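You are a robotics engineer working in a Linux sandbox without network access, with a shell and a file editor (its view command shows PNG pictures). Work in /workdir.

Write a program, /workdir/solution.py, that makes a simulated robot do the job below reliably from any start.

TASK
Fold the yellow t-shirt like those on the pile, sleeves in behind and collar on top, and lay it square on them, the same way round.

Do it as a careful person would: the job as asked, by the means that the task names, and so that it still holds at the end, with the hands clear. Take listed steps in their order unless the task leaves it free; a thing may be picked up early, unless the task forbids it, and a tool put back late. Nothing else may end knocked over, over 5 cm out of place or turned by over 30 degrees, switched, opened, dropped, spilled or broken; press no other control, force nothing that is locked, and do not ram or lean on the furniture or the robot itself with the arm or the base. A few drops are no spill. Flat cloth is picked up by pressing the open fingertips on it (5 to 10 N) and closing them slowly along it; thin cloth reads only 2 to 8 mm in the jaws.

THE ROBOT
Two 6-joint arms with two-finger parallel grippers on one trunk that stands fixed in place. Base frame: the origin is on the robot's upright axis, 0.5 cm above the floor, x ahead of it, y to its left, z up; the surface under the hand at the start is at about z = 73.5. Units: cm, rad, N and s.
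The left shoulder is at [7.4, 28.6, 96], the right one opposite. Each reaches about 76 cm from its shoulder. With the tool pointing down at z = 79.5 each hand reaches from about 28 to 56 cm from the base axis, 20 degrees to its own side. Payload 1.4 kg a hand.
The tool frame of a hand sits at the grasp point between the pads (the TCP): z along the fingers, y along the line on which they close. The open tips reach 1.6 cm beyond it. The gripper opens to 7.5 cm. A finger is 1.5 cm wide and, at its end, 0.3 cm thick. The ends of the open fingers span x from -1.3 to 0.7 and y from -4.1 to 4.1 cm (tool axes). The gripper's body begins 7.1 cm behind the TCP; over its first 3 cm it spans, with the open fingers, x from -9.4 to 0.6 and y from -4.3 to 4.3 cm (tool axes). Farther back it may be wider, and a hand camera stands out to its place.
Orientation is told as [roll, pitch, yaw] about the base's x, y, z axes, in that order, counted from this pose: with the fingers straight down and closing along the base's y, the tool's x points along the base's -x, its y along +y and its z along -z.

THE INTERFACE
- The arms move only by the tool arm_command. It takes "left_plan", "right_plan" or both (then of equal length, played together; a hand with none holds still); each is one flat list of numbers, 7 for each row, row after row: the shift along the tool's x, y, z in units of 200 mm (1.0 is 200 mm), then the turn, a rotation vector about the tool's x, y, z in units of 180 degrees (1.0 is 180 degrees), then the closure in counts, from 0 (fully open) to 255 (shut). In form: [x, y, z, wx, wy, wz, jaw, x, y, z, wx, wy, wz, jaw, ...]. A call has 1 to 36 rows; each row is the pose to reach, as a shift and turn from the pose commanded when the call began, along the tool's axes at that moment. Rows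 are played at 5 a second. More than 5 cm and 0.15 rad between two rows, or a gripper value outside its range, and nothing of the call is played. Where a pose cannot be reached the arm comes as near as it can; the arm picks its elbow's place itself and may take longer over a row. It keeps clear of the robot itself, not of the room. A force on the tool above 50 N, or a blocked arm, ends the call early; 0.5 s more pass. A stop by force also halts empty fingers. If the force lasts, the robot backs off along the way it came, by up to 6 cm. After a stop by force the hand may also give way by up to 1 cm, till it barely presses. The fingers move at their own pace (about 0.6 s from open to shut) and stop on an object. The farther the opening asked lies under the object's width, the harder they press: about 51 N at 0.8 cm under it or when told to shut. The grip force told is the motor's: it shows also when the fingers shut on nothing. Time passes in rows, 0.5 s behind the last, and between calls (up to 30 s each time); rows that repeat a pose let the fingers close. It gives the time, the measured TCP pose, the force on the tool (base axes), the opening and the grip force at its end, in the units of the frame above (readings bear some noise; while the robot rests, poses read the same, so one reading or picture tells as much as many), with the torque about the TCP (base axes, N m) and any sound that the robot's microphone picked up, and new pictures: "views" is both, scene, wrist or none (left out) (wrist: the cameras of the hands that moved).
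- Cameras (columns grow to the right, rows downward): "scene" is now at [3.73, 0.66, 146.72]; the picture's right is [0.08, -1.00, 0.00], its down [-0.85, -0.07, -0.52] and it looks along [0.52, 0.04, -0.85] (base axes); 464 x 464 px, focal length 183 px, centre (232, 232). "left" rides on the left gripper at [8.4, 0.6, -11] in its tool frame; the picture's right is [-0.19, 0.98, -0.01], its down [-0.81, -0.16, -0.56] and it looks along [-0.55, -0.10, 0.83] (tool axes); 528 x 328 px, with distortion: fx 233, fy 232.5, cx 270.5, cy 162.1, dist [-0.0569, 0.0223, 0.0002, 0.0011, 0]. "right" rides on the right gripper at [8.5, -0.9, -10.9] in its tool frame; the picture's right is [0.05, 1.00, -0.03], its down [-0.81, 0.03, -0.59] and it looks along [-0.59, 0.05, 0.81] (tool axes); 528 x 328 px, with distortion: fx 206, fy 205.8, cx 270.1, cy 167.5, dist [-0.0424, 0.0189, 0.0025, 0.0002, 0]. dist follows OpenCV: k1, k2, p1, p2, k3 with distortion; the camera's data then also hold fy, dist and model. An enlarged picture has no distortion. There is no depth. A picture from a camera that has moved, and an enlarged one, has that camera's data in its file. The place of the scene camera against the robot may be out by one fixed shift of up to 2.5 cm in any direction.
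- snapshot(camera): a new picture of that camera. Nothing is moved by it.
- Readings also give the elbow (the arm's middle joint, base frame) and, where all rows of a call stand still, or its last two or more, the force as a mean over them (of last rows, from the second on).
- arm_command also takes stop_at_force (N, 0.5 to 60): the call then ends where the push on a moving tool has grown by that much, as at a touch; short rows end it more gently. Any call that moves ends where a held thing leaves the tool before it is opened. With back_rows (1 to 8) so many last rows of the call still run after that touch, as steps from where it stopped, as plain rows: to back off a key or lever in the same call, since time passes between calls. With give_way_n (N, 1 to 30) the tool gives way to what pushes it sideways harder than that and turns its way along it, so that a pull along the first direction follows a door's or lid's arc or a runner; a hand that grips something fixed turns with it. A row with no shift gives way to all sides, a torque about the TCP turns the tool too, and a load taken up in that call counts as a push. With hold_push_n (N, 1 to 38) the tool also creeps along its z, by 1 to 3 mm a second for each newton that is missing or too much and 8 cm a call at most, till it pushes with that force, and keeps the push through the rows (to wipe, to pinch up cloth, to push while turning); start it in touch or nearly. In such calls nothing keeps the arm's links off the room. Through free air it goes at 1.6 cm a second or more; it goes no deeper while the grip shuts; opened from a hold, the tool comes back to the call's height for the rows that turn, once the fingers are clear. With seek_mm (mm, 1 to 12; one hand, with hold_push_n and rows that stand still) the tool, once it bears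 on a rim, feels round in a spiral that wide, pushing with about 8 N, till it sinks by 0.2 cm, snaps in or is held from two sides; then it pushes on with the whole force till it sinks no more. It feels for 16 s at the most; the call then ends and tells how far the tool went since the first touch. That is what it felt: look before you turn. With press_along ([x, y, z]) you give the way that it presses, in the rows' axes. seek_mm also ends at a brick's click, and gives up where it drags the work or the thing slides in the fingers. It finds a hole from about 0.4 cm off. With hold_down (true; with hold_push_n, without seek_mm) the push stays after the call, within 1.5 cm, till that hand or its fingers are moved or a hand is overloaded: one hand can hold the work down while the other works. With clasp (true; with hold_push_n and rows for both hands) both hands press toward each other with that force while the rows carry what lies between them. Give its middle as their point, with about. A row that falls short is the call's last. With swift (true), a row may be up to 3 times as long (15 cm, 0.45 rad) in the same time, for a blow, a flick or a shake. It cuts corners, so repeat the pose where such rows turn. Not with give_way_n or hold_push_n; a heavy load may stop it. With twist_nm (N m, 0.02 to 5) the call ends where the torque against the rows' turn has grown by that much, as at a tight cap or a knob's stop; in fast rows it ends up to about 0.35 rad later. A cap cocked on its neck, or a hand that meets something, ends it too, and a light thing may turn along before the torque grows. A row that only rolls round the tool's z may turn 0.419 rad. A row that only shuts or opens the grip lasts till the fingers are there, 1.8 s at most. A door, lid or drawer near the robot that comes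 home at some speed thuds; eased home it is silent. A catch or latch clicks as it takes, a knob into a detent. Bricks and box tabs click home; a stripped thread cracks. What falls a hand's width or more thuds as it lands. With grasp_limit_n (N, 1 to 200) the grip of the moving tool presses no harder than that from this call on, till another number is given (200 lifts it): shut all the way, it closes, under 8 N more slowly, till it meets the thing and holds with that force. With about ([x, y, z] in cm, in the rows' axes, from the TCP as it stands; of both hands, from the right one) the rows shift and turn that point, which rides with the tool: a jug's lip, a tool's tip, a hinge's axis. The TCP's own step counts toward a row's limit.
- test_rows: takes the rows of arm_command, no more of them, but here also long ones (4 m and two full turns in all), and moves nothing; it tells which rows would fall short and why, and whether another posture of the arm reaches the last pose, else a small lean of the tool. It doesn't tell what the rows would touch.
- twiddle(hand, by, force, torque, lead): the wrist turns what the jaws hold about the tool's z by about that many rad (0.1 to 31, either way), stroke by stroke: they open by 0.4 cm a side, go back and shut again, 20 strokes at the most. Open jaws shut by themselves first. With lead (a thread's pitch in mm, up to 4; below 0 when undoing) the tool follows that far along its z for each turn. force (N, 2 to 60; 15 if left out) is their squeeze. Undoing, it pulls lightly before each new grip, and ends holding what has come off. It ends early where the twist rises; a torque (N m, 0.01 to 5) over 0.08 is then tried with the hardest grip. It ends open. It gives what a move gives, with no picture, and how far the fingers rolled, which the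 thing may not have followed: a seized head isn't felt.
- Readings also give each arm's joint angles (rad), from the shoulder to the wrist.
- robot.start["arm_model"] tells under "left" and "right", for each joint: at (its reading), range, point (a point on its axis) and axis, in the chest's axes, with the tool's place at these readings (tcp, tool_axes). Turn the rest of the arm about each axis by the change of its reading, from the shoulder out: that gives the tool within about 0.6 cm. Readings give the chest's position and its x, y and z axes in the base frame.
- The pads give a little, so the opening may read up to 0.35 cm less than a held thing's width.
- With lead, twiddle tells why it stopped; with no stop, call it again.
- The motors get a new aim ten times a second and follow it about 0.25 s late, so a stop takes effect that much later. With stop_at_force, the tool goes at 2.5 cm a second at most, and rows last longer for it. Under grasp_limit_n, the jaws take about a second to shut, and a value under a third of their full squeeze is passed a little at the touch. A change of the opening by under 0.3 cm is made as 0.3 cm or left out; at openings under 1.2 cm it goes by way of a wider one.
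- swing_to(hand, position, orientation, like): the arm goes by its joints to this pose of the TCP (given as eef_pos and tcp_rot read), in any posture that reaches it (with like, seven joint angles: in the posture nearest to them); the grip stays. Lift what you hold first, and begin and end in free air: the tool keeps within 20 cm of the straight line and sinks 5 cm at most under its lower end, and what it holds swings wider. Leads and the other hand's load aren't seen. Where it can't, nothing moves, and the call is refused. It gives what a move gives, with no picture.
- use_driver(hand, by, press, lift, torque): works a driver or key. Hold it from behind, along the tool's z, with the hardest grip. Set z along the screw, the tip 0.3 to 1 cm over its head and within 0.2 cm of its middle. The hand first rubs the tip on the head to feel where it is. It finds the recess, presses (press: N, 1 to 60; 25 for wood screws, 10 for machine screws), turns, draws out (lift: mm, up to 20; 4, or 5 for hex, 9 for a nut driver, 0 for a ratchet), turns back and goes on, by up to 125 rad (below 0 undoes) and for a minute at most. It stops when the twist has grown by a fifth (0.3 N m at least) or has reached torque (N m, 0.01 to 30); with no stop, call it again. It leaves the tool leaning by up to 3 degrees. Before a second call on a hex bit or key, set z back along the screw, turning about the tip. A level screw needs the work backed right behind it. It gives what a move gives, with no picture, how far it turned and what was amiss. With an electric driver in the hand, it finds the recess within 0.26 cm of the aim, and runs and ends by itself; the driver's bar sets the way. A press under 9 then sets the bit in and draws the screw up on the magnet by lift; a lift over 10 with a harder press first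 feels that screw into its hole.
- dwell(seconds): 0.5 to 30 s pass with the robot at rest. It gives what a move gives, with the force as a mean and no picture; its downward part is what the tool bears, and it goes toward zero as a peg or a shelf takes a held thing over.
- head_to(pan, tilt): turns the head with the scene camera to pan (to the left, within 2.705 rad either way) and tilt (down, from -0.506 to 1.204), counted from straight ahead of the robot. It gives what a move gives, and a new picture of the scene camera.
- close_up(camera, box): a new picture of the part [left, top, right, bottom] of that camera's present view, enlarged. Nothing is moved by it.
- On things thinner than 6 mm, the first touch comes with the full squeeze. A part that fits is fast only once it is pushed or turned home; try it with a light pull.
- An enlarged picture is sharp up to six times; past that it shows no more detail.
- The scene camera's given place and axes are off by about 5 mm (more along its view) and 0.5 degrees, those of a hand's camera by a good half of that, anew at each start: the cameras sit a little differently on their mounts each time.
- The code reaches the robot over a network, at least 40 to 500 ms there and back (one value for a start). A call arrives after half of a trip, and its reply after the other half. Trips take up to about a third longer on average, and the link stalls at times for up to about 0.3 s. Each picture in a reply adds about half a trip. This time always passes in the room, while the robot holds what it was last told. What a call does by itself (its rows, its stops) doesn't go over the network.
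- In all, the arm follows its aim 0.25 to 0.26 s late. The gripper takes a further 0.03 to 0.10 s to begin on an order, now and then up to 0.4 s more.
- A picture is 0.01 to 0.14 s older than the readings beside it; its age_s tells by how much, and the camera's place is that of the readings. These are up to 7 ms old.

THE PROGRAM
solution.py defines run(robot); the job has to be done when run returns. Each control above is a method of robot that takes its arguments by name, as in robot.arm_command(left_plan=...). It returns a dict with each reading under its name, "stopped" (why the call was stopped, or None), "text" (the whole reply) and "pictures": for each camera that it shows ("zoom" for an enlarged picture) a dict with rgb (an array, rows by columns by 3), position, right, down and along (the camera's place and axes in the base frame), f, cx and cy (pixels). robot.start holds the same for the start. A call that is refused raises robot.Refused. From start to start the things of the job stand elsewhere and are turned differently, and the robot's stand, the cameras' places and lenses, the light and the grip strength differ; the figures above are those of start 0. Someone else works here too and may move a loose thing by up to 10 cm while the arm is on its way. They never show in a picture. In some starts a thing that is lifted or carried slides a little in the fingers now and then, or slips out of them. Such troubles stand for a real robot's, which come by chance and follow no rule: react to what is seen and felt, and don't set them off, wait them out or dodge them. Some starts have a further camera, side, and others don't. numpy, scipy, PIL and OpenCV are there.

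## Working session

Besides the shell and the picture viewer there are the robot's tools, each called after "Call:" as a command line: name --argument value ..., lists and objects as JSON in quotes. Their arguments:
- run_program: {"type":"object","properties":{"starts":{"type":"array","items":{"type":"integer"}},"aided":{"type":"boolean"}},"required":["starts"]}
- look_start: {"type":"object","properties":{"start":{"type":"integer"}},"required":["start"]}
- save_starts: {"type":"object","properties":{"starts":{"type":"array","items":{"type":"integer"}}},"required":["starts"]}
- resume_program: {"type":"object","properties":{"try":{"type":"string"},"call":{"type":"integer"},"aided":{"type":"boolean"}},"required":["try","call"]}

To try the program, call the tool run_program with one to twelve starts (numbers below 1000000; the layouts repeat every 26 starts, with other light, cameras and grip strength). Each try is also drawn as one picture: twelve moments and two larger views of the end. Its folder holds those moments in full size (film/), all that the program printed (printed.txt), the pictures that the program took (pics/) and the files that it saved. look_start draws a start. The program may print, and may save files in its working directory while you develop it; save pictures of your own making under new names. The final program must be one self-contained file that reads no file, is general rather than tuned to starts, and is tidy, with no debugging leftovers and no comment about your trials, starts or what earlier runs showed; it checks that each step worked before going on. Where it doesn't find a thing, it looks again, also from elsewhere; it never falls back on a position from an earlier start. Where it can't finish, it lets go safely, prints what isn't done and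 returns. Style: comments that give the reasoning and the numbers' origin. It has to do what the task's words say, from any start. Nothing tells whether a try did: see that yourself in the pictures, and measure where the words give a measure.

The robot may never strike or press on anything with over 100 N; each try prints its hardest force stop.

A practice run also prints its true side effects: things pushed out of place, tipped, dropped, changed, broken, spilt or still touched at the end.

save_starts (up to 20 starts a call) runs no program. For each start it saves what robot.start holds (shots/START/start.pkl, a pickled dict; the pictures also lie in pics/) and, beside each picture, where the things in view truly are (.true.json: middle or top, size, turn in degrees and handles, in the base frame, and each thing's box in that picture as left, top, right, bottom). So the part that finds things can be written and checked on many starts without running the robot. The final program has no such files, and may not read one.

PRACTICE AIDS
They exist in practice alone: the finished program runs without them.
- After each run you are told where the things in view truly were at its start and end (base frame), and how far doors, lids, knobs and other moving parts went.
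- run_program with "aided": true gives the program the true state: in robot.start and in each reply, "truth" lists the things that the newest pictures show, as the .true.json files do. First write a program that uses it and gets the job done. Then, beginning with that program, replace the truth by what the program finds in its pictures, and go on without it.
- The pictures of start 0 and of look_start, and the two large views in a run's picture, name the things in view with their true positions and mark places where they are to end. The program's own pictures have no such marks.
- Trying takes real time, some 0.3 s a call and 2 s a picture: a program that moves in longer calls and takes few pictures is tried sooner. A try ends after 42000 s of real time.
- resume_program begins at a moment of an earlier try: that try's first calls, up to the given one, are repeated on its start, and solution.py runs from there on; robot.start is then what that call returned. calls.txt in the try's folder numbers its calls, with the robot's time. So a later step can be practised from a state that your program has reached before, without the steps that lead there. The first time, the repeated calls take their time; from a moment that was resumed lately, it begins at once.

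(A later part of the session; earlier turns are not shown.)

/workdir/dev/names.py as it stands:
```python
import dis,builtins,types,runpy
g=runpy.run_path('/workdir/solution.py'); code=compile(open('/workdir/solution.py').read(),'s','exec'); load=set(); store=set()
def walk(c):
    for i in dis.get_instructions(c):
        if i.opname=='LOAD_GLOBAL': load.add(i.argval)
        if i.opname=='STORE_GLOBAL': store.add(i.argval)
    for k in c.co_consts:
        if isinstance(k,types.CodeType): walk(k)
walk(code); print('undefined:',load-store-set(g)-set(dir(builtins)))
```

```bash
cd /workdir/dev && cat s2.py; cat dbg.py; cat mk.sh; cat sum.sh; ls
```

```text
# ---------------------------------------------------------------- seeing

def largest(mask):
    labels, count = ndimage.label(mask)
    return labels == 1 + np.bincount(labels.ravel(), minlength=2)[1:].argmax()


class View:
    """A picture of a hand's camera, with its pixels sorted by colour."""

    def __init__(self, picture, reading, arm):
        self.arm, self.angles = arm, arm.angles(reading)
        tcp, turn = read_pose(reading, arm.hand)
        self.mount = ((np.array(picture['position']) - tcp) @ turn,
                      turn.T @ np.array([picture[key] for key in ('right', 'down', 'along')]).T)
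        self.lens = np.array([[picture['f'], 0, picture['cx'] - .5],
                              [0, picture.get('fy', picture['f']), picture['cy'] - .5], [0, 0, 1]])
        self.distortion = np.array(picture.get('dist', np.zeros(5)), float)
        self.rgb = np.asarray(picture['rgb'])
        gripper = self.gripper(reading[arm.hand + '_opening'])
        self.clear = ndimage.binary_erosion(~gripper, iterations=9, border_value=1)
        # Ratios of the channels do not mind shade, and the grey gripper gives the colour cast.
        logs = np.log(cv2.GaussianBlur(self.rgb.astype(np.float32), (0, 0), .8) + 4)
        red, yellow = (x - np.median(x[gripper]) for x in (logs[..., 0] - logs[..., 1], logs[..., 1] - logs[..., 2]))
        core = largest((yellow > .3) & (red < .35) & self.clear)  # the shirt reads over 0.4, wood 0.2, the table below 0
        level = np.median(yellow[core]) if core.any() else 1.
        self.printed = (red > .35) & (red + yellow > .45)  # the red print on the chest
        self.shirt = (yellow > .52 * level) & (red < .35) | self.printed
        green, cool = yellow - red, (red < -.03) & (yellow < .15)  # most of what is cool in colour is the blue table
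        table = np.percentile(green[cool], 40) if cool.any() else 0.
        self.pile = cool & (green > table + .15) & (red < -.22)  # the teal shirt on top reads about 0.35 greener
        self.shade = logs[..., 1]

    def gripper(self, opening):
        """The pixels of the fingers and the gripper's body, from their stated measures."""
        finger = [(x, opening / 2 + y, z) for z, xs, ys in ((1.8, (-1.5, .9), (0, .5)), (-7.1, (-9.4, .9), (-.2, 2.6)))
                  for x in xs for y in ys]
        body = [(x, y, z) for x in (-9.4, .6) for y in (-6, 6) for z in (-6.4, -10)]
        mask = np.zeros(self.rgb.shape[:2], np.uint8)
        for corners in (np.array(finger), np.array(finger) * [1, -1, 1], np.array(body)):
            pixels, seen = self.pixels((corners - self.mount[0]) @ self.mount[1])
            cv2.fillConvexPoly(mask, cv2.convexHull(np.int32(pixels[seen])), 1)
        return mask > 0

    def pixels(self, points):
        """Pixels of points given in the camera's axes, and which of them the lens model covers."""
        depth = np.maximum(points[..., 2], 1e-3)
        x, y = (np.clip(points[..., i] / depth, -3, 3) for i in (0, 1))
        r = x * x + y * y
        k1, k2, p1, p2, k3 = self.distortion
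        gain = 1 + r * (k1 + r * (k2 + r * k3))
        bent = np.stack([x * gain + 2 * p1 * x * y + p2 * (r + 2 * x * x),
                         y * gain + 2 * p2 * x * y + p1 * (r + 2 * y * y)], -1)
        return bent @ self.lens[:2, :2] + self.lens[:2, 2], r < 3.5

    def rays(self, pixels):
        flat = cv2.undistortPoints(np.float64(pixels).reshape(-1, 1, 2), self.lens, self.distortion)[:, 0]
        return np.c_[flat, np.ones(len(flat))]

    def camera(self, error=None):
        """The camera's true place and axes."""
        error = self.arm.error if error is None else error
        tcp, turn, _ = self.arm.chain(self.angles + error[:6])
        return tcp + error[6:9] + turn @ (self.mount[0] + error[9:12]), turn @ rot(error[12:]) @ self.mount[1]

    def sample(self, layer, points):
        """What a layer of this picture shows at a grid of points; 0 outside the picture."""
        place, axes = self.camera()
        pixels, seen = self.pixels((points - place) @ axes)
        pixels[~seen] = -9
        return cv2.remap(np.float32(layer), np.float32(pixels), None, cv2.INTER_LINEAR)

    def outline(self):
        """Rays to the shirt's edge, as far as the picture shows it."""
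        shirt = largest(ndimage.binary_opening(self.shirt & self.clear, iterations=2))
        if shirt.sum() < 2000:
            return np.zeros((0, 3))
        edge = max(cv2.findContours(np.uint8(shirt), cv2.RETR_EXTERNAL, cv2.CHAIN_APPROX_NONE)[0], key=len)[::4, 0]
        edge = edge[ndimage.binary_erosion(self.clear, iterations=3)[edge[:, 1], edge[:, 0]]]
        return self.rays(edge) if len(edge) else np.zeros((0, 3))


def on_level(camera, rays, height):
    """Where a camera's rays meet a level plane, and at what depth."""
    rays = rays @ camera[1].T
    depth = (height - camera[0][2]) / np.minimum(rays[:, 2], -.1)
    return camera[0] + rays * depth[:, None], depth


class Cut:
    """The outline of a t-shirt that lies flat."""

    # Half of it, as measured in a picture from above: hem corner, armpit, the cuff's two ends, top of the armhole,
    # foot, tip and dip of the collar.  Calibration fits its size and every corner anew.
    HALF = np.array([(0, 15.2), (23.3, 15.3), (21.9, 19), (30.5, 24.3), (35.7, 15.5), (39.1, 6.9), (40.4, 5.2), (39.3, 2.3)])

    def __init__(self, half=HALF):
        self.half = half
        self.corners = np.r_[half, half[::-1] * [1, -1]]
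        self.length, self.area = half[-1, 0], cv2.contourArea(np.float32(self.corners))

    def outside(self, points):
        """How far points (u, v) lie outside the outline; negative inside."""
        edges = np.roll(self.corners, -1, 0) - self.corners
        off = points[:, None, :2] - self.corners
        off -= np.clip((off * edges).sum(2) / (edges * edges).sum(1), 0, 1)[..., None] * edges
        nearest = (off * off).sum(2).argmin(1)
        off, edge = off[np.arange(len(points)), nearest], edges[nearest]
        return np.hypot(*off.T) * np.sign(edge[:, 0] * off[:, 1] - edge[:, 1] * off[:, 0])

    def place(self, points, yaws, guess=None):
        """The frame (origin mid-hem) in which this outline best fits the edge points, tried from several yaws."""
        fits = []
        for yaw in yaws:
            frame = guess or Frame(Frame(np.percentile(points, (10, 90), axis=0).mean(0), yaw).at(-self.length / 2), yaw)
            for reach in (8, 8, 4, 4, 2, 2, 1, 1, .5, .5):
                local = frame.local(points)
                miss = self.outside(local)
                du, dv = ((self.outside(local + step) - miss) / .01 for step in np.eye(3)[:2] * .01)
                trust = (1 + (miss / reach) ** 2) ** -.5 * (np.hypot(du, dv) < 1.1)
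                slope = np.c_[du, dv, dv * local[:, 0] - du * local[:, 1]]
                u, v, turn = np.linalg.lstsq(slope * trust[:, None], miss * trust, rcond=None)[0]
                frame = Frame(frame.at(u, v), frame.yaw + turn)
            fits.append((np.minimum(np.abs(self.outside(frame.local(points))), 4).mean(), frame))
        return min(fits, key=lambda fit: fit[0])[1]


def adjust(views, height):
    """Fit both arms' errors and the flat shirt's place, height and cut to its outline in all the views.

    The readings come from the motors and can be 10 degrees and 3 cm out; one shirt seen from many postures shows by
    how much.  Returns the two errors, the shirt's frame, its cut, and each view's median miss in pixels.
    """
    # What each unknown may be expected to be out by.  The wrist's joints are the loose ones; every view has some play.
    arm_spread = np.r_[[.02] * 3, .1, .06, .06, [2.5] * 3, [.25] * 3, [.005] * 3, 1.]
    shirt_spread = np.r_[20, 20, 1.5, .5, .05, [.3] * Cut.HALF.size]
    spread = np.r_[arm_spread, arm_spread, shirt_spread, [.005] * (6 * len(views))]
    shirt_part = 2 * len(arm_spread) + np.arange(len(shirt_spread))
    outlines = [view.outline() for view in views]
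    rough = np.concatenate([on_level(view.camera(), rays, height)[0] for view, rays in zip(views, outlines)])
    first = Cut().place(rough[::5], np.arange(0, 2 * np.pi, np.pi / 6))

    def shirt_of(x):
        return Frame(first.origin + x[:3], first.yaw + x[3]), Cut((Cut.HALF + x[5:].reshape(-1, 2)) * (1 + x[4]))

    def misses(view, rays, x):
        frame, cut = shirt_of(x[16:-6])
        points, depth = on_level(view.camera(x[:15] + np.r_[x[-6:], np.zeros(9)]), rays, frame.origin[2])
        return cut.outside(frame.local(points)) * view.lens[0, 0] / depth + x[15]  # x[15]: blur shifts the edge

    scaled = np.zeros(len(spread))
    for reach in (30, 20, 12, 8, 5, 3, 2, 1.5, 1, 1):  # pixels; what misses by more counts ever less
        normal, pull, left = 2 * np.eye(len(spread)), 2 * scaled, []
        for i, (view, rays) in enumerate(zip(views, outlines)):
            own = np.r_[16 * HANDS.index(view.arm.hand) + np.arange(16), shirt_part, shirt_part[-1] + 1 + 6 * i + np.arange(6)]
            x = (scaled * spread)[own]
            miss = misses(view, rays, x)
            left.append(np.median(np.abs(miss)))
            if left[-1] > 3 * reach:  # the outline of some other yellow thing
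                continue
            slope = np.array([misses(view, rays, x + step) - miss for step in np.diag(spread[own] * 1e-5)]) / 1e-5
            trust = (np.abs(slope).max(0) < 1e3) / (1 + (miss / reach) ** 2)
            normal[np.ix_(own, own)] += slope * trust @ slope.T
            pull[own] += slope * trust @ miss
        scaled -= np.linalg.solve(normal, pull)
    found = scaled * spread
    return (found[:15], found[16:31]), *shirt_of(found[shirt_part]), np.array(left)


class Plan:
    """A level plane as several views show it, square by square, with the patch that one garment covers."""

    CELL = .15

    def __init__(self, views, middle, half, garment='shirt', agreement=.7):
        ticks = np.arange(half, -half, -self.CELL)
        self.views, self.middle, self.garment = views, middle, garment
        self.points = middle + np.dstack([*np.meshgrid(ticks, ticks, indexing='ij'), np.zeros((len(ticks),) * 2)])
        clear = [view.sample(view.clear, self.points) > .99 for view in views]
        votes = sum(view.sample(getattr(view, garment), self.points) * mask for view, mask in zip(views, clear))
        self.seen = np.any(clear, axis=0)
        # What stands above the plane falls elsewhere in each view, so the views must agree.
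        self.patch = ndimage.binary_fill_holes(largest(ndimage.binary_opening(votes > agreement * sum(clear), iterations=2)))
        self.inside = self.points[self.patch]
        self.area = len(self.inside) * self.CELL ** 2

    def edge(self):
        return self.points[self.patch & ~ndimage.binary_erosion(self.patch) & ndimage.binary_erosion(self.seen, iterations=3)][::3]

    def long_way(self, about):
        """The direction of the patch's length, of the two the one nearer to a given one."""
        x, y = np.linalg.eigh(np.cov(self.inside[:, :2].T))[1][:, 1]
        return about + wrap(2 * (np.arctan2(y, x) - about)) / 2

    def change(self, view, near, radius):
        """The area round a point in which a new view contradicts the patch, by more than parallax could."""
        points = self.points
        counts = (view.sample(view.clear, points) > .99) & self.seen & (np.linalg.norm((points - near)[..., :2], axis=2) < radius)
        garment = getattr(view, self.garment)
        gone = (ndimage.distance_transform_edt(self.patch, self.CELL) > 1.5) & (view.sample(garment | view.shirt, points) < .5)
        come = (ndimage.distance_transform_edt(~self.patch, self.CELL) > 2.5) & (view.sample(garment, points) > .5)
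        return (counts & (gone | come)).sum() * self.CELL ** 2


def reach(points, axis, sign, across):
    """How far a patch's points go along an axis (0: u, 1: v), one way, at a place on the other axis."""
    off = np.abs(points[:, 1 - axis] - across)
    return sign * (sign * points[off < off.min() + .3, axis]).max()


class Block:
    """The rectangle of a folded garment: its frame (origin in the middle), length and width."""

    def __init__(self, plan, yaw):
        points = plan.inside

        # Of the turns near the expected one, the right one makes the patch's profiles sharpest.
        def sharpness(turn):
            local = Frame(points.mean(0), turn).local(points[::3])
            return sum(np.square(np.histogram(local[:, i], np.arange(-40, 40, .47))[0], dtype=float).sum() for i in (0, 1))

        self.frame = Frame(points.mean(0), max(yaw + np.arange(-.6, .6, .013), key=sharpness))
        for _ in range(2):
            self.points = self.frame.local(points)
            sides = [self.border(1, sign) for sign in (-1, 1)]
            self.frame = Frame(self.frame.origin, self.frame.yaw + np.mean([np.polyfit(*side, 1)[0] for side in sides]))
        self.points = self.frame.local(points)
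        ends = np.array([[np.median(self.border(axis, sign)[1]) for sign in (-1, 1)] for axis in (0, 1)])
        self.frame = Frame(self.frame.at(*ends.mean(1)), self.frame.yaw)
        self.points = self.frame.local(points)
        self.length, self.width = ends[:, 1] - ends[:, 0] + plan.CELL

    def border(self, axis, sign):
        places = np.linspace(*np.percentile(self.points[:, 1 - axis], (10, 90)), 15)
        return places, np.array([reach(self.points, axis, sign, across) for across in places])


def collar_scores(plan, block):
    """For each side of a folded shirt, from +u to the left, how dark the arcs of a collar's seams show there."""
    angle, radius = np.meshgrid(np.linspace(-1, 1, 40), np.arange(2, 8, .1))
    scores = []
    for quarter, half in enumerate((block.length / 2, block.width / 2) * 2):
        frame = Frame(block.frame.at(0, 0, .7), block.frame.yaw + quarter * np.pi / 2)  # the top bulges over the rim
        arcs = frame.origin + np.dstack([half - radius * np.cos(angle), radius * np.sin(angle), 0 * angle]) @ frame.axes.T
        darkest = []
        for view in plan.views:
            shade, clear = (np.array([view.sample(layer, arcs + frame.v * v) for v in (-.5, 0, .5)])
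                            for layer in (view.shade, view.clear & getattr(view, plan.garment) & ~view.printed))
            dips = ndimage.gaussian_filter1d(shade, 6, axis=1) - ndimage.gaussian_filter1d(shade, 1.5, axis=1)
            darkest.append(np.median(dips * (ndimage.minimum_filter1d(clear, 21, axis=1) > .5), axis=2).max())
        scores.append(np.mean(darkest))
    return np.array(scores)




# ======== development only
import pickle, time, traceback, builtins, os
np.set_printoptions(precision=1, suppress=True, linewidth=200)
def log(*a):
    with open('log.txt','a') as f: builtins.print(*a,file=f)
class Spy:
    def __init__(s,robot): s.r=robot; s.start=robot.start; s.Refused=robot.Refused; s.n=0; s.rec=[]; s.t0=time.time(); s.cam=robot.start.get('pictures',{}).get('scene')
    def __getattr__(s,name):
        def f(**kw):
            r=getattr(s.r,name)(**kw); s.n+=1
            tag='/'.join([x.name for x in traceback.extract_stack() if x.name not in('f','move','play')][-2:])
            s.rec.append({**{k:v for k,v in r.items() if k!='pictures'},'n':s.n,'tag':tag,'call':name,'kw':{k:v for k,v in kw.items() if 'plan' not in k}})
            if name=='arm_command':
                o=f'{s.n} {tag} [{time.time()-s.t0:.0f}s t={r["time"]}] {r["stopped"] or ""}'
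                for h in HANDS:
                    if h+'_plan' in kw:
                        a=JOB.arm[h]; p,R=a.fingertips(a.angles(r)); o+=f" |{h[0]} {p-UP*getattr(JOB,'table',0)} lean{np.degrees(np.arccos(-R[2,2])):.0f} lev{np.degrees(R[2,1]):.0f} F{np.array(r[h+'_ft_force'])} o{r[h+'_opening']}"
                log(o,[l for l in r['text'].split('\n') if not l.startswith(('left_','right_','time','chest','head')) and 'times;' not in l and 'allow a turn' not in l] or '')
            return r
        return f
def peek(job,name,P=(45,0),half=30):
    s=job.robot
    if 'head pan, tilt' not in job.reading: return
    if s.cam is None: s.cam=s.snapshot(camera='scene')['pictures']['scene']
    c=s.cam; d=np.array([*P[:2],job.table])-c['position']; z=d@c['along']; u,v=c['f']*(d@c['right'])/z+c['cx'],c['f']*(d@c['down'])/z+c['cy']; r=half*c['f']/z
    r=s.close_up(camera='scene',box=[int(max(0,u-r)),int(max(0,v-r)),int(min(464,u+r)),int(min(464,v+r))])
    keep(job,name,r['pictures']['zoom']['rgb'])
def keep(job,name,im): cv2.imwrite(f'd{job.robot.n:03d}_{name}.jpg',np.uint8(np.clip(im,0,255))[...,::-1])
def side(job,name,P):
    job.go({'left':(job.above(max(P[0],36),-2,7),tool(-1.57,.6),OPEN)}); v=job.look('left'); c,A=v.camera(); q=(np.array([*P[:2],job.table+4])-c)@A; (x,y),_=v.pixels(q); r=15*v.lens[0,0]/q[2]
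    keep(job,name,job.robot.close_up(camera='left',box=[int(x-r),int(max(0,y-r*.55)),int(x+r),int(y+r*.55)])['pictures']['zoom']['rgb']); job.aside('left')
def mark(job,name):
    t=[r['truth'] for r in job.robot.rec if r.get('truth')]
    if t: pickle.dump(t[-1],open(f'truth_{name}.pkl','wb'))
    pickle.dump({'n':job.robot.n,'aim':{h:job.arm[h].aim for h in HANDS},'error':{h:job.arm[h].error for h in HANDS},'table':job.table,'half':job.cut.half},open(f'mark_{name}.pkl','wb')); log('MARK',name,job.robot.n)
def draw(job,name,plan,pts=()):
    num=0; den=1e-9
    for v in plan.views:
        w=(v.sample(v.clear,plan.points)>.99)/np.linalg.norm(plan.points-v.camera()[0],axis=2)**8*40.**8; num=num+v.sample(v.rgb,plan.points)*w[...,None]; den=den+w
    im=np.uint8(num/den[...,None]).copy()
    cv2.drawContours(im,cv2.findContours(np.uint8(plan.patch),cv2.RETR_EXTERNAL,cv2.CHAIN_APPROX_NONE)[0],-1,(255,255,255),1)
    for p in pts: cv2.drawMarker(im,tuple(int(round(x)) for x in ((plan.points[0,0]-p)/plan.CELL)[1::-1]),(255,0,0),0,7,1)
    keep(job,name,im)
_run=run
_init=Job.__init__
def init(self,robot):
    global JOB
    JOB=self; _init(self,robot)
Job.__init__=init
_work=Job.work
def work(self):
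    try: _work(self)
    except Exception: log(traceback.format_exc()); raise
Job.work=work
def run(robot):
    global VAR
    spy=Spy(robot); VAR=VARS.get(tuple(robot.start['left_eef_pos'][:2]),0)
    try: _run(spy)
    except Exception as e: log(traceback.format_exc()); print('EXC',repr(e))
    pickle.dump(spy.rec,open('log.pkl','wb')); pickle.dump({k:v for k,v in robot.start.items() if k!='pictures'},open('start.pkl','wb'))
VARS={}
#!/bin/bash
cd /workdir/dev; cat s1.py s2.py s3.py dbg.py $* > ../solution.py; python -m py_compile ../solution.py
python names.py
for d in $(ls -d ../runs/$1_start* | sort -V); do echo -n "${d##*start}: "; grep -hE '^[A-Z]{3,} ' $d/log.txt | grep -vE "^(MARK|SHIRT${2:+|$2})" | sed -E 's/([0-9]\.[0-9])[0-9]+/\1/g; s/  +/ /g' | tr '\n' ';'; grep -c 'out of reach,' $d/log.txt; done
a.png
b.png
cal.pkl
calib.py
calib2.py
calib3.py
calib4.py
col.py
col2.py
crop.py
dbg.py
ed.py
fin.py
gaps.py
hang.py
hemg.py
hemw.py
hg.py
lat.py
lib0.py
mk.sh
mont.py
names.py
old
recal.py
replay.py
s1.py
s2.py
s3.py
seg.py
setvar.py
side.py
st.py
stack.py
stage.py
sum.sh
sym.py
t.py
tools.py
tr.py
v.png
v.py
v2.png
vars.py
vis0.py
watch.py
x1.py
x2.py
z.py
```

```bash
cd /workdir/dev && cat hemg.py; python hemg.py 032,033,035 fold_in_half 2>&1 | tail -50; grep -nE 'set_down|pinch' ../runs/035_start78/log.txt | cut -c1-220
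```

```text
from replay import *
import sys
for run in sys.argv[1].split(','):
  o=[]
  for d in sorted(glob.glob(f'/workdir/runs/{run}_start*'),key=lambda d:(int(d.split('start')[-1]),d)):
    r=Run(d.split('/')[-1]); x=[x for x in r.rec if x['tag']==sys.argv[2]+'/pinch'][0]; dn=r.rec[x['n']-2]
    o.append(d.split('start')[-1].rjust(3)+':'+''.join(' %2d z%+.1f F%2.0f/%2.0f'%(100*x[h+'_opening'],r.arm[h].fingertips(r.arm[h].angles(x))[0][2]-r.table,dn[h+'_ft_force'][2],x[h+'_ft_force'][2]) for h in HANDS))
  for i in range(0,len(o),3): print(' |'.join(o[i:i+3]))
 52: 27 z+1.1 F16/ 6 27 z-0.2 F 4/11 | 56: 24 z+0.9 F12/10 54 z+1.1 F16/11 | 59: 31 z+0.7 F11/11 41 z+1.1 F13/10
 60: 47 z+0.5 F10/10 53 z+1.1 F14/ 8 | 61: 51 z+1.2 F14/10 26 z+0.5 F12/11 | 62: 57 z+0.6 F10/10 45 z+0.9 F11/12
 65: 20 z+0.4 F10/12 64 z+1.4 F17/ 9 | 68: 53 z+0.9 F13/10 48 z+0.9 F12/10 | 69: 47 z+1.1 F16/ 8 36 z+0.7 F10/ 8
 70: 61 z+0.4 F12/11 64 z+1.4 F17/11 | 71: 47 z+1.4 F16/10 46 z+1.0 F13/10 | 76: 24 z+0.8 F12/11 40 z+0.7 F11/ 9
  0: 56 z+1.1 F11/ 8 60 z+0.7 F12/10 |  3: 42 z+0.8 F10/ 9 49 z+1.4 F18/12 |  8: 48 z+0.7 F13/ 9 55 z+0.6 F11/13
  9: 20 z+0.6 F11/11 55 z+0.6 F11/11 | 11: 55 z+1.3 F14/ 9 44 z+1.3 F15/ 8 | 15: 56 z+1.4 F16/10 44 z+0.7 F10/12
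 52: 61 z+1.4 F18/ 8 61 z+0.6 F10/ 9 | 59: 36 z+0.7 F12/11 43 z+1.1 F14/10 | 60: 43 z+0.8 F11/ 8 62 z+1.2 F14/10
 61: 45 z+1.2 F14/ 8 22 z+0.4 F10/11 | 69: 41 z+1.1 F16/ 9 37 z+0.9 F10/ 8 | 76: 20 z+0.8 F13/11 40 z+0.8 F11/10
 59: 50 z+0.7 F13/12 46 z+1.1 F14/10 | 72: 44 z+0.9 F16/11 61 z+1.0 F13/10 | 73: 55 z+0.9 F11/10 56 z+1.7 F24/10
 74: 33 z+1.6 F22/ 9 36 z+0.7 F 9/10 | 75: 31 z+1.2 F13/10 44 z+0.6 F12/11 | 77: 45 z+1.2 F15/10 45 z+0.9 F10/10
 78: 26 z+1.1 F18/ 8 15 z-0.5 F 2/ 9 | 79: 26 z+1.1 F13/ 8 54 z+1.0 F19/10 | 80: 52 z+1.5 F20/10 57 z+0.4 F11/10
 83: 67 z+1.0 F16/12 53 z+1.0 F16/11 | 84: 56 z+1.0 F11/10 51 z+0.9 F 9/10 | 85: 22 z+0.6 F13/11 46 z+1.1 F14/ 9
29:50 set_down/go [56s t=61.6]  |l [57.   6.   7.9] lean22 lev3 F[-2.1  1.   0.5] o7.51 |r [34.1 -9.6  7.5] lean1 lev1 F[-2.1 -1.9  0.6] o7.51 
30:51 slide/set_down [57s t=62.9]  |l [57.1  5.9  4.5] lean21 lev3 F[ 0.5 -0.3 -0.1] o7.51 |r [34.4 -9.3  3.9] lean1 lev1 F[ 0.5 -0.7  1.2] o7.51 
33:56 slide/set_down [65s t=65.3]  |l [56.6  5.9  0.9] lean20 lev2 F[-4.1  2.4  7.1] o7.47 |r [33.6 -9.9 -0.2] lean1 lev-1 F[0.2 0.9 0.4] o7.51 
39:65 set_down/go [146s t=82.1]  |l [40.9 18.3  7.9] lean11 lev1 F[ 1.8 -0.7  1. ] o5.0 |r [ 28.7 -11.1   7.5] lean11 lev-0 F[0.6 0.8 0.3] o5.0 
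40:66 pinch/set_down [146s t=83.3]  |l [41.1 18.3  4. ] lean11 lev1 F[ 0.3 -0.4  1.4] o5.0 |r [ 28.8 -10.9   3.8] lean12 lev-1 F[1.4 0.1 0.1] o5.0 
43:71 pinch/set_down [155s t=85.7]  |l [40.6 18.6  0.6] lean11 lev-0 F[-1.1  0.4  8.3] o5.0 |r [ 27.9 -11.6   0.1] lean10 lev1 F[0.1 0.  1.1] o5.0 
44:72 turn_over/pinch [273s t=94.0]  |l [40.9 18.4  0.6] lean11 lev1 F[ 0.3 -0.8  8.3] o0.33 |r [ 27.5 -11.8  -0.6] lean9 lev1 F[-0.1 -0.6  0.5] o0.33 
52:84 set_down/go [502s t=117.6]  |l [31.4 16.3  7.8] lean11 lev1 F[-0.3  0.2  0.4] o4.18 |r [ 36.5 -11.5   7.8] lean12 lev-1 F[0.7 1.5 0.1] o4.22 
53:85 pinch/set_down [503s t=118.8]  |l [31.5 16.1  3.8] lean12 lev1 F[ 0.1 -0.2  1.1] o4.18 |r [ 36.4 -11.5   3.9] lean12 lev-1 F[1.3 1.5 1.4] o4.22 
56:90 pinch/set_down [517s t=121.4]  |l [31.1 16.4  0.7] lean11 lev1 F[-2.6  0.4  8.5] o4.18 |r [ 35.3 -12.2  -0.4] lean10 lev1 F[0.4 1.1 0. ] o4.22 
57:91 fold_second_side/pinch [547s t=123.2]  |l [32.2 16.2  0.7] lean11 lev-1 F[-2.1  0.2  7. ] o0.3 |r [ 36.9 -12.3  -0.6] lean11 lev2 F[-4.3  0.4  7.5] o0.18 
71:111 set_down/go [775s t=158.8]  |l [45.5 14.9  8.4] lean11 lev-1 F[-2.6  1.1  0. ] o7.44 |r [47.8 -6.5  8.7] lean18 lev-1 F[0.4 1.3 1.3] o7.47 
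72:112 slide/set_down [776s t=160.0]  |l [46.3 14.6  4.9] lean12 lev-1 F[0.2 0.5 1.2] o7.44 |r [47.7 -6.5  4.6] lean18 lev-0 F[0.2 0.  1.5] o7.47 
75:117 slide/set_down [790s t=162.6]  |l [45.5 15.   0.8] lean11 lev-0 F[ 0.  -0.4  6.9] o7.44 |r [46.9 -7.1  0.2] lean16 lev0 F[0.9 0.6 5.3] o7.44 
81:126 set_down/go [883s t=179.3]  |l [27.4  4.7  8.1] lean29 lev5 F[-0.5 -0.4  1. ] o4.51 |r [29.4 -9.8  7.9] lean29 lev-6 F[0.4 0.1 1.5] o4.48 
82:127 pinch/set_down [884s t=180.5]  |l [27.4  4.6  4.1] lean29 lev5 F[-0.6  0.5  1.2] o4.51 |r [29.4 -9.8  4. ] lean29 lev-6 F[-0.8  0.2  1.1] o4.48 
85:132 pinch/set_down [895s t=183.0]  |l [27.   4.7  1.1] lean29 lev5 F[ 0.1  4.3 17.5] o4.48 |r [ 28.1 -10.9  -0.2] lean27 lev-4 F[-0.9  0.6  1.6] o4.48 
86:133 fold_in_half/pinch [925s t=185.6]  |l [28.1  4.9  1.1] lean29 lev4 F[-2.3  0.2  8.5] o0.26 |r [ 30.1 -10.4  -0.5] lean28 lev-4 F[-3.5 -0.6  9.2] o0.15 
103:161 set_down/go [1092s t=234.6]  |r [47.5  0.8  8.5] lean6 lev-6 F[-1.2 -0.4 -0.3] o7.47 
104:162 pinch/set_down [1093s t=235.8]  |r [47.4  1.   4.9] lean6 lev-6 F[ 1.2 -0.1  0.9] o7.47 
106:165 pinch/set_down [1108s t=238.0]  |r [46.7  0.8  0.4] lean4 lev-4 F[-4.2 -3.2  3.7] o7.47 
107:166 lay_on_pile/pinch [1167s t=241.5]  |r [49.2  1.   0.3] lean5 lev-5 F[ 0.3  1.7 10.2] o0.7 
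```

```bash
cd /workdir/dev && for r in 032_start52 033_start52 033_start0 035_start78 035_start73 035_start74 035_start80; do echo $r; grep -h SHIRT ../runs/$r/log.txt | cut -c1-330; grep -hE 'slide/set_down|pinch/set_down' ../runs/$r/log.txt | awk 'NR%2==0' | sed -E 's/\[[0-9]+s t=[0-9.]+\]//' | cut -c1-200; done
```

```text
032_start52
SHIRT [26.4 -3.  73.9] -2.4773803465707216 39.36231676340402 [0.4 0.3 0.4 0.5 0.3 0.3 0.3 0.5 0.3 0.3 0.3 0.4 0.3 0.3 0.3 0.3 0.4 0.3] [array([ 1. ,  0.7,  0.2,  0.8,  0.8, -3. ]), array([ 0.7,  0.2, -3.1, 13.8, -2.7,  0.5])]
56 slide/set_down   |l [56.3  5.7  0.9] lean20 lev2 F[2.1 0.3 6.3] o7.49 |r [33.3 -9.9 -0.1] lean1 lev-1 F[-0.9 -0.4  1.5] o7.49 
71 pinch/set_down   |l [39.9 18.7  0.6] lean11 lev0 F[-1.1  0.1  6.8] o4.98 |r [ 28.2 -11.9   0.1] lean10 lev0 F[-0.3 -0.5  0.1] o5.02 
90 pinch/set_down   |l [30.8 15.   0.8] lean11 lev1 F[-0.1  0.4  7.5] o4.18 |r [ 35.5 -12.8  -0.1] lean11 lev1 F[-0.2  0.8  2.9] o4.22 
117 slide/set_down   |l [46.  14.1  0.9] lean11 lev-0 F[0.8 0.1 5.8] o7.45 |r [48.7 -7.9  0.3] lean16 lev0 F[0.1 0.4 3.5] o7.49 
132 pinch/set_down   |l [27.2  3.9  1.2] lean29 lev6 F[-0.6  3.6 16.4] o4.45 |r [27.9 -9.6 -0.1] lean27 lev-4 F[-0.5  0.8  4.1] o4.48 
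165 pinch/set_down   |r [46.3  0.9  0.4] lean4 lev-4 F[-3.2 -1.5  3.9] o7.45 
033_start52
SHIRT [26.3 -2.8 73.7] -3.147530770966293 39.59772898052761 [0.3 0.3 0.3 0.5 0.3 0.3 0.3 0.4 0.3 0.4 0.3 0.4 0.4 0.2 0.3 0.3 0.4 0.3] [array([ 1.5,  0.6,  0.6,  0.4,  0.8, -3.1]), array([ 1.3, -0.4, -1.8, 12.7, -2.6,  1.7])]
56 slide/set_down   |l [56.5  5.6  1. ] lean20 lev2 F[ 1.3 -0.1  5.8] o7.49 |r [33.6 -9.4  0.3] lean0 lev-0 F[1.2 0.6 7.1] o7.49 
71 pinch/set_down   |l [40.1 18.4  0.8] lean11 lev0 F[ 1.1 -0.6  7.4] o4.98 |r [ 29.7 -12.3   0.5] lean11 lev-0 F[1.2 1.2 8.9] o5.02 
90 pinch/set_down   |l [32.1 13.7  0.9] lean12 lev1 F[-0.8  0.4  9.4] o4.18 |r [ 37.  -13.7   0.3] lean11 lev-0 F[-0.9  0.4  9.1] o4.14 
117 slide/set_down   |l [47.9 12.9  0.9] lean11 lev-0 F[-1.1  0.8  8.9] o7.49 |r [50.5 -8.6  0.9] lean17 lev0 F[0.7 0.8 4.4] o7.49 
132 pinch/set_down   |l [27.7  4.5  1.4] lean30 lev6 F[-1.2  3.7 18.1] o4.45 |r [28.7 -7.3  0.6] lean29 lev-5 F[ 0.  -2.3  9.5] o4.48 
165 pinch/set_down   |r [49.3  1.4  1. ] lean7 lev-6 F[ 0.8 -0.4  3.5] o7.49 
033_start0
SHIRT [26.3 -2.8 73.8] -3.0311564391657444 39.898334689160855 [0.3 0.3 0.3 0.5 0.3 0.3 0.3 0.4 0.3 0.3 0.3 0.4 0.3 0.3 0.3 0.4 0.4 0.3] [array([ 1.5,  0.7,  0.5,  0.4,  1. , -3. ]), array([ 1.3, -0.6, -2.3, 13. , -2.5,  2. ])]
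56 slide/set_down   |l [56.9  5.7  0.8] lean20 lev2 F[0.7 1.6 8.5] o7.49 |r [33.9 -9.2  0.6] lean0 lev0 F[1.6 0.  6.9] o7.5 
71 pinch/set_down   |l [39.9 18.6  0.5] lean11 lev-0 F[-0.9  0.3  7.2] o4.98 |r [ 30.1 -12.4   0.6] lean12 lev-1 F[0.3 0.3 7.2] o4.98 
90 pinch/set_down   |l [31.  13.5  0.6] lean11 lev0 F[ 0.9 -0.1  9.2] o4.14 |r [ 38.3 -14.    0.6] lean12 lev-1 F[0.3 0.6 8.1] o4.19 
117 slide/set_down   |l [47.5 13.2  0.6] lean11 lev0 F[0.7 0.2 6.7] o7.45 |r [50.9 -8.4  1.2] lean17 lev0 F[ 0.6 -0.1  6.3] o7.49 
132 pinch/set_down   |l [27.   5.2  1.1] lean29 lev5 F[ 0.8  1.  10.6] o4.47 |r [28.9 -6.9  0.7] lean29 lev-5 F[ 0.5 -2.7 11.6] o4.49 
165 pinch/set_down   |r [50.2  1.6  1.3] lean9 lev-8 F[ 1.5 -0.1  7.1] o7.5 
035_start78
SHIRT [26.7 -3.1 74.2] -2.3678175525717364 39.23593485297622 [0.3 0.3 0.3 0.4 0.3 0.3 0.3 0.4 0.3 0.3 0.3 0.3 0.4 0.9 0.3 0.3 0.5 0.2] [array([ 0.6,  0.7, -0.5,  1.3,  0.7, -3.1]), array([ 0.3, -0.7, -4. , 15.3, -2.9,  0.3])]
56 slide/set_down   |l [56.6  5.9  0.9] lean20 lev2 F[-4.1  2.4  7.1] o7.47 |r [33.6 -9.9 -0.2] lean1 lev-1 F[0.2 0.9 0.4] o7.51 
71 pinch/set_down   |l [40.6 18.6  0.6] lean11 lev-0 F[-1.1  0.4  8.3] o5.0 |r [ 27.9 -11.6   0.1] lean10 lev1 F[0.1 0.  1.1] o5.0 
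90 pinch/set_down   |l [31.1 16.4  0.7] lean11 lev1 F[-2.6  0.4  8.5] o4.18 |r [ 35.3 -12.2  -0.4] lean10 lev1 F[0.4 1.1 0. ] o4.22 
117 slide/set_down   |l [45.5 15.   0.8] lean11 lev-0 F[ 0.  -0.4  6.9] o7.44 |r [46.9 -7.1  0.2] lean16 lev0 F[0.9 0.6 5.3] o7.44 
132 pinch/set_down   |l [27.   4.7  1.1] lean29 lev5 F[ 0.1  4.3 17.5] o4.48 |r [ 28.1 -10.9  -0.2] lean27 lev-4 F[-0.9  0.6  1.6] o4.48 
165 pinch/set_down   |r [46.7  0.8  0.4] lean4 lev-4 F[-4.2 -3.2  3.7] o7.47 
035_start73
SHIRT [24.2 -1.3 73.3] 5.886896630518299 39.17131000427141 [0.3 0.4 0.4 0.5 0.3 0.3 0.4 0.4 0.4 0.3 0.3 0.4 0.4 0.5 0.3 0.4 0.5 0.4] [array([-0.8,  0.5,  0.1, -0.4,  0.5, -1.7]), array([-0.6,  1.1,  1.3, -7.2,  0.7,  0.4])]
56 slide/set_down   |l [52.3 11.6  0.5] lean17 lev-0 F[1.9 0.3 5.8] o7.5 |r [32.5 -6.6  0.9] lean1 lev0 F[ 1.7  1.1 10.1] o7.5 
71 pinch/set_down   |l [40.5 17.9  0.5] lean11 lev-0 F[-0.1 -1.   5.8] o5.0 |r [ 32.8 -13.    1.2] lean12 lev-0 F[-1.1 -1.  11.5] o5.0 
90 pinch/set_down   |l [33.3 12.1  0.5] lean11 lev0 F[-2.2  1.2  8.5] o4.16 |r [ 42.1 -14.8   0.9] lean11 lev-0 F[-1.1  0.2  8.3] o4.18 
117 slide/set_down   |l [47.1 11.9  0.8] lean11 lev0 F[-0.1  0.5  5.5] o7.46 |r [52.2 -9.8  1.1] lean17 lev-0 F[ 0.7 -0.5  8. ] o7.5 
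132 pinch/set_down   |l [28.4  7.3  1. ] lean29 lev5 F[-0.3  1.3 10.7] o4.45 |r [27.9 -3.8  1.8] lean29 lev-6 F[-0.8 -7.  24.4] o4.49 
165 pinch/set_down   |r [48.5 -1.7  1.3] lean5 lev-5 F[2.  0.5 8.8] o7.5 
035_start74
SHIRT [25.7  1.  73.6] 1.5223942138750914 39.206163413391515 [0.4 0.3 0.4 0.5 0.2 0.3 0.3 0.4 0.4 0.3 0.3 0.3 0.5 0.5 0.3 0.2 0.3 0.3] [array([-0.5,  0.8,  0.7, -0.3, -2.5, -2.9]), array([-0.6,  1.9, -3.4,  7.5,  0.6, -1. ])]
56 slide/set_down   |l [55.  11.9  0.8] lean17 lev0 F[2.9 0.6 9.2] o7.5 |r [33.3 -5.1  0.3] lean0 lev-0 F[0.1 0.4 3.6] o7.5 
71 pinch/set_down   |l [40.7 18.2  0.9] lean11 lev0 F[ 0.4 -0.8  8.5] o5.01 |r [ 31.4 -12.5   0.5] lean11 lev-0 F[-0.3 -0.2  7.5] o4.98 
90 pinch/set_down   |l [33.  13.6  1. ] lean11 lev1 F[-1.6 -0.1 11.8] o4.14 |r [ 39.3 -13.4   0.3] lean11 lev-0 F[-1.3  0.3  6.1] o4.2 
117 slide/set_down   |l [47.1 13.6  1.1] lean11 lev-0 F[ 1.4 -0.4  7.4] o7.47 |r [51.1 -8.   0.6] lean17 lev0 F[0.2 0.  5.2] o7.47 
132 pinch/set_down   |l [27.7  4.8  1.6] lean29 lev5 F[-3.   6.  22.2] o4.47 |r [28.9 -7.6  0.8] lean29 lev-5 F[-0.3 -1.8  9.4] o4.47 
165 pinch/set_down   |r [48.6  1.6  0.8] lean5 lev-5 F[2.6 2.4 5.7] o7.5 
035_start80
SHIRT [28.3  0.3 73.3] -10.158582583554827 38.697294870126726 [0.3 0.4 0.4 0.5 0.3 0.3 0.4 0.4 0.2 0.3 0.3 0.3 0.4 0.3 0.3 0.3 0.4 0.3] [array([-0.4,  0.9,  1.5, -5.6, -1.1,  1.2]), array([-0.5,  1.1,  0.3, -3. ,  0.9, -4.1])]
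56 slide/set_down   |l [59.   5.1  1.5] lean22 lev3 F[-4.3  3.3  8.7] o7.49 |r [34.2 -7.4 -0.1] lean1 lev-1 F[ 0.3 -1.   5.8] o7.49 
71 pinch/set_down   |l [40.  17.1  0.9] lean11 lev0 F[-1.  -0.8  7.9] o5.0 |r [ 30.4 -13.2   0.2] lean11 lev0 F[ 0.1 -0.3  2.6] o5.0 
90 pinch/set_down   |l [33.9 14.1  1. ] lean11 lev0 F[ 0.  -0.1 10.1] o4.19 |r [ 38.4 -13.   -0.1] lean11 lev1 F[-0.6 -0.3  6.2] o4.19 
117 slide/set_down   |l [47.5 13.3  0.9] lean11 lev0 F[-1.5  0.7  7.1] o7.49 |r [51.1 -8.4  0.1] lean16 lev1 F[1.1 1.1 2.7] o7.49 
132 pinch/set_down   |l [29.2  5.7  1.6] lean29 lev5 F[-2.1  4.8 20.4] o4.48 |r [28.5 -6.6  0.5] lean29 lev-5 F[-0.1 -1.7 11.4] o4.46 
165 pinch/set_down   |r [50.9  2.2  0.4] lean11 lev-9 F[3.5 2.  6.3] o7.45 
```

```bash
cd /workdir/dev && ls old; ls ../runs/033_start52; for f in s1 s2; do diff old/${f}_033.py $f.py; done 2>&1 | head -60; diff old/s3_033.py s3.py | head -120; cat x2.py | head -40
```

```text
e1.py
e2.py
e3.py
e4.py
e4b.py
e5.py
e6.py
lib1.py
r.txt
reach.py
s1_028.py
s1_032.py
s1_035.py
s2_028.py
s2_032.py
s2_035.py
s3_013.py
s3_017.py
s3_019.py
s3_020.py
s3_023.py
s3_024.py
s3_025.py
s3_026.py
s3_027.py
s3_028.py
s3_032.py
s3_035.py
sheet.py
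sheet0.png
sheet1.png
sheet2.png
sheet2.py
calls.txt
d049_pile.jpg
d064_turned.jpg
d083_laid.jpg
d093_over_left.jpg
d094_over_right.jpg
d101_strip.jpg
d110_creased.jpg
d125_strip2.jpg
d135_over_left.jpg
d136_over_right.jpg
d144_bundle.jpg
d144_bundlez.jpg
d160_pile.jpg
d179_unpatted.jpg
d190_placed.jpg
d192_placedz.jpg
film
film.png
log.pkl
log.txt
mark_bundle.pkl
mark_creased.pkl
mark_laid.pkl
mark_placed.pkl
mark_strip.pkl
mark_strip2.pkl
mark_turned.pkl
mark_unpatted.pkl
pics
printed.txt
solution.py
start.pkl
truth_bundle.pkl
truth_creased.pkl
truth_laid.pkl
truth_placed.pkl
truth_strip.pkl
truth_strip2.pkl
truth_turned.pkl
truth_unpatted.pkl
diff: old/s1_033.py: No such file or directory
diff: old/s2_033.py: No such file or directory

_cr=Job.check_result
def check_result(self):
    try: _cr(self)
    except Failed as e: print(e)
    self.go({'right': (self.above(30, -60, 28), tool(-.5, .2), OPEN)})
    peek(self,'placedz',self.pile.frame.origin*1.05,19)
Job.check_result=check_resultdiff: old/s3_033.py: No such file or directory
```

```bash
cd /workdir/dev && cat replay.py; cat recal.py
```

```text
import glob,json,pickle,os
for f in ('s1.py','s2.py'): exec(open('/workdir/dev/'+f).read())
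from tools import show
np.set_printoptions(precision=2,suppress=True,linewidth=200)
class Run:
    def __init__(s,name):
        s.d=f'/workdir/runs/{name}/'; s.start=pickle.load(open(s.d+'start.pkl','rb')); s.rec=pickle.load(open(s.d+'log.pkl','rb'))
        s.arm={h:Arm(s.start,h) for h in HANDS}
        m=pickle.load(open(sorted(glob.glob(s.d+'mark_*.pkl'))[0],'rb')); s.table=m['table']; s.cut=Cut(m['half'])
        for h in HANDS: s.arm[h].error=m['error'][h]
        s.shots=[]; reading=dict(s.start)
        files={h:sorted(glob.glob(s.d+f'pics/*_{h}.png'))[1:] for h in HANDS}
        for r in s.rec:
            if r['call']=='arm_command': reading={**reading,**r}
            if r['call']=='snapshot' and r['kw']['camera'] in HANDS: s.shots.append((r['n'],r['tag'],r['kw']['camera'],files[r['kw']['camera']].pop(0),reading))
    def view(s,shot):
        n,tag,h,f,reading=shot; c=json.load(open(f[:-4]+'.json')); c['rgb']=cv2.imread(f)[...,::-1].copy(); return View(c,reading,s.arm[h])
    def before(s,name,k,i=0):
        n=int(os.path.basename(sorted(glob.glob(s.d+f'd[0-9][0-9][0-9]_{name}.jpg'))[i])[1:4])
        return [s.view(x) for x in [x for x in s.shots if x[0]<=n][-k:]]
def picture(plan):
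    return np.uint8(np.dstack([plan.share(lambda v:v.rgb[...,i]) for i in range(3)])).copy()
def dot(im,plan,p,col=(255,0,0)): cv2.drawMarker(im,tuple(int(round(x)) for x in ((plan.points[0,0]-p)/plan.CELL)[1::-1]),col,0,7,1)
from replay import *
import sys,time
r=Run(sys.argv[1]); old={h:r.arm[h].error.copy() for h in HANDS}
for h in HANDS: r.arm[h].error=np.zeros(15)
views=[r.view(s) for s in r.shots[:18]]; views=[v for v in views if len(v.outline())>30]
for k in range(2):
    t=time.time(); e,sh,cut,m=adjust(views,73.5); print(round(time.time()-t,1),sh.origin,m,[np.degrees(x[:6]) for x in e],[x[6:9] for x in e])
    bad=[v for v,x in zip(views,m) if x>1.5]; views=[v for v,x in zip(views,m) if x<1.5]
    if k==0: b0=bad
for name,E in (('old',[old[h] for h in HANDS]),('new',e)):
    for h,x in zip(HANDS,E): r.arm[h].error=x
    plan=Plan(r.before('strip2',4,0),np.r_[46,0,(sh.origin[2]-.3 if name=='new' else r.table)+.5],36); B=Block(plan,0); print(name,B.length,B.width,B.frame.origin)
```

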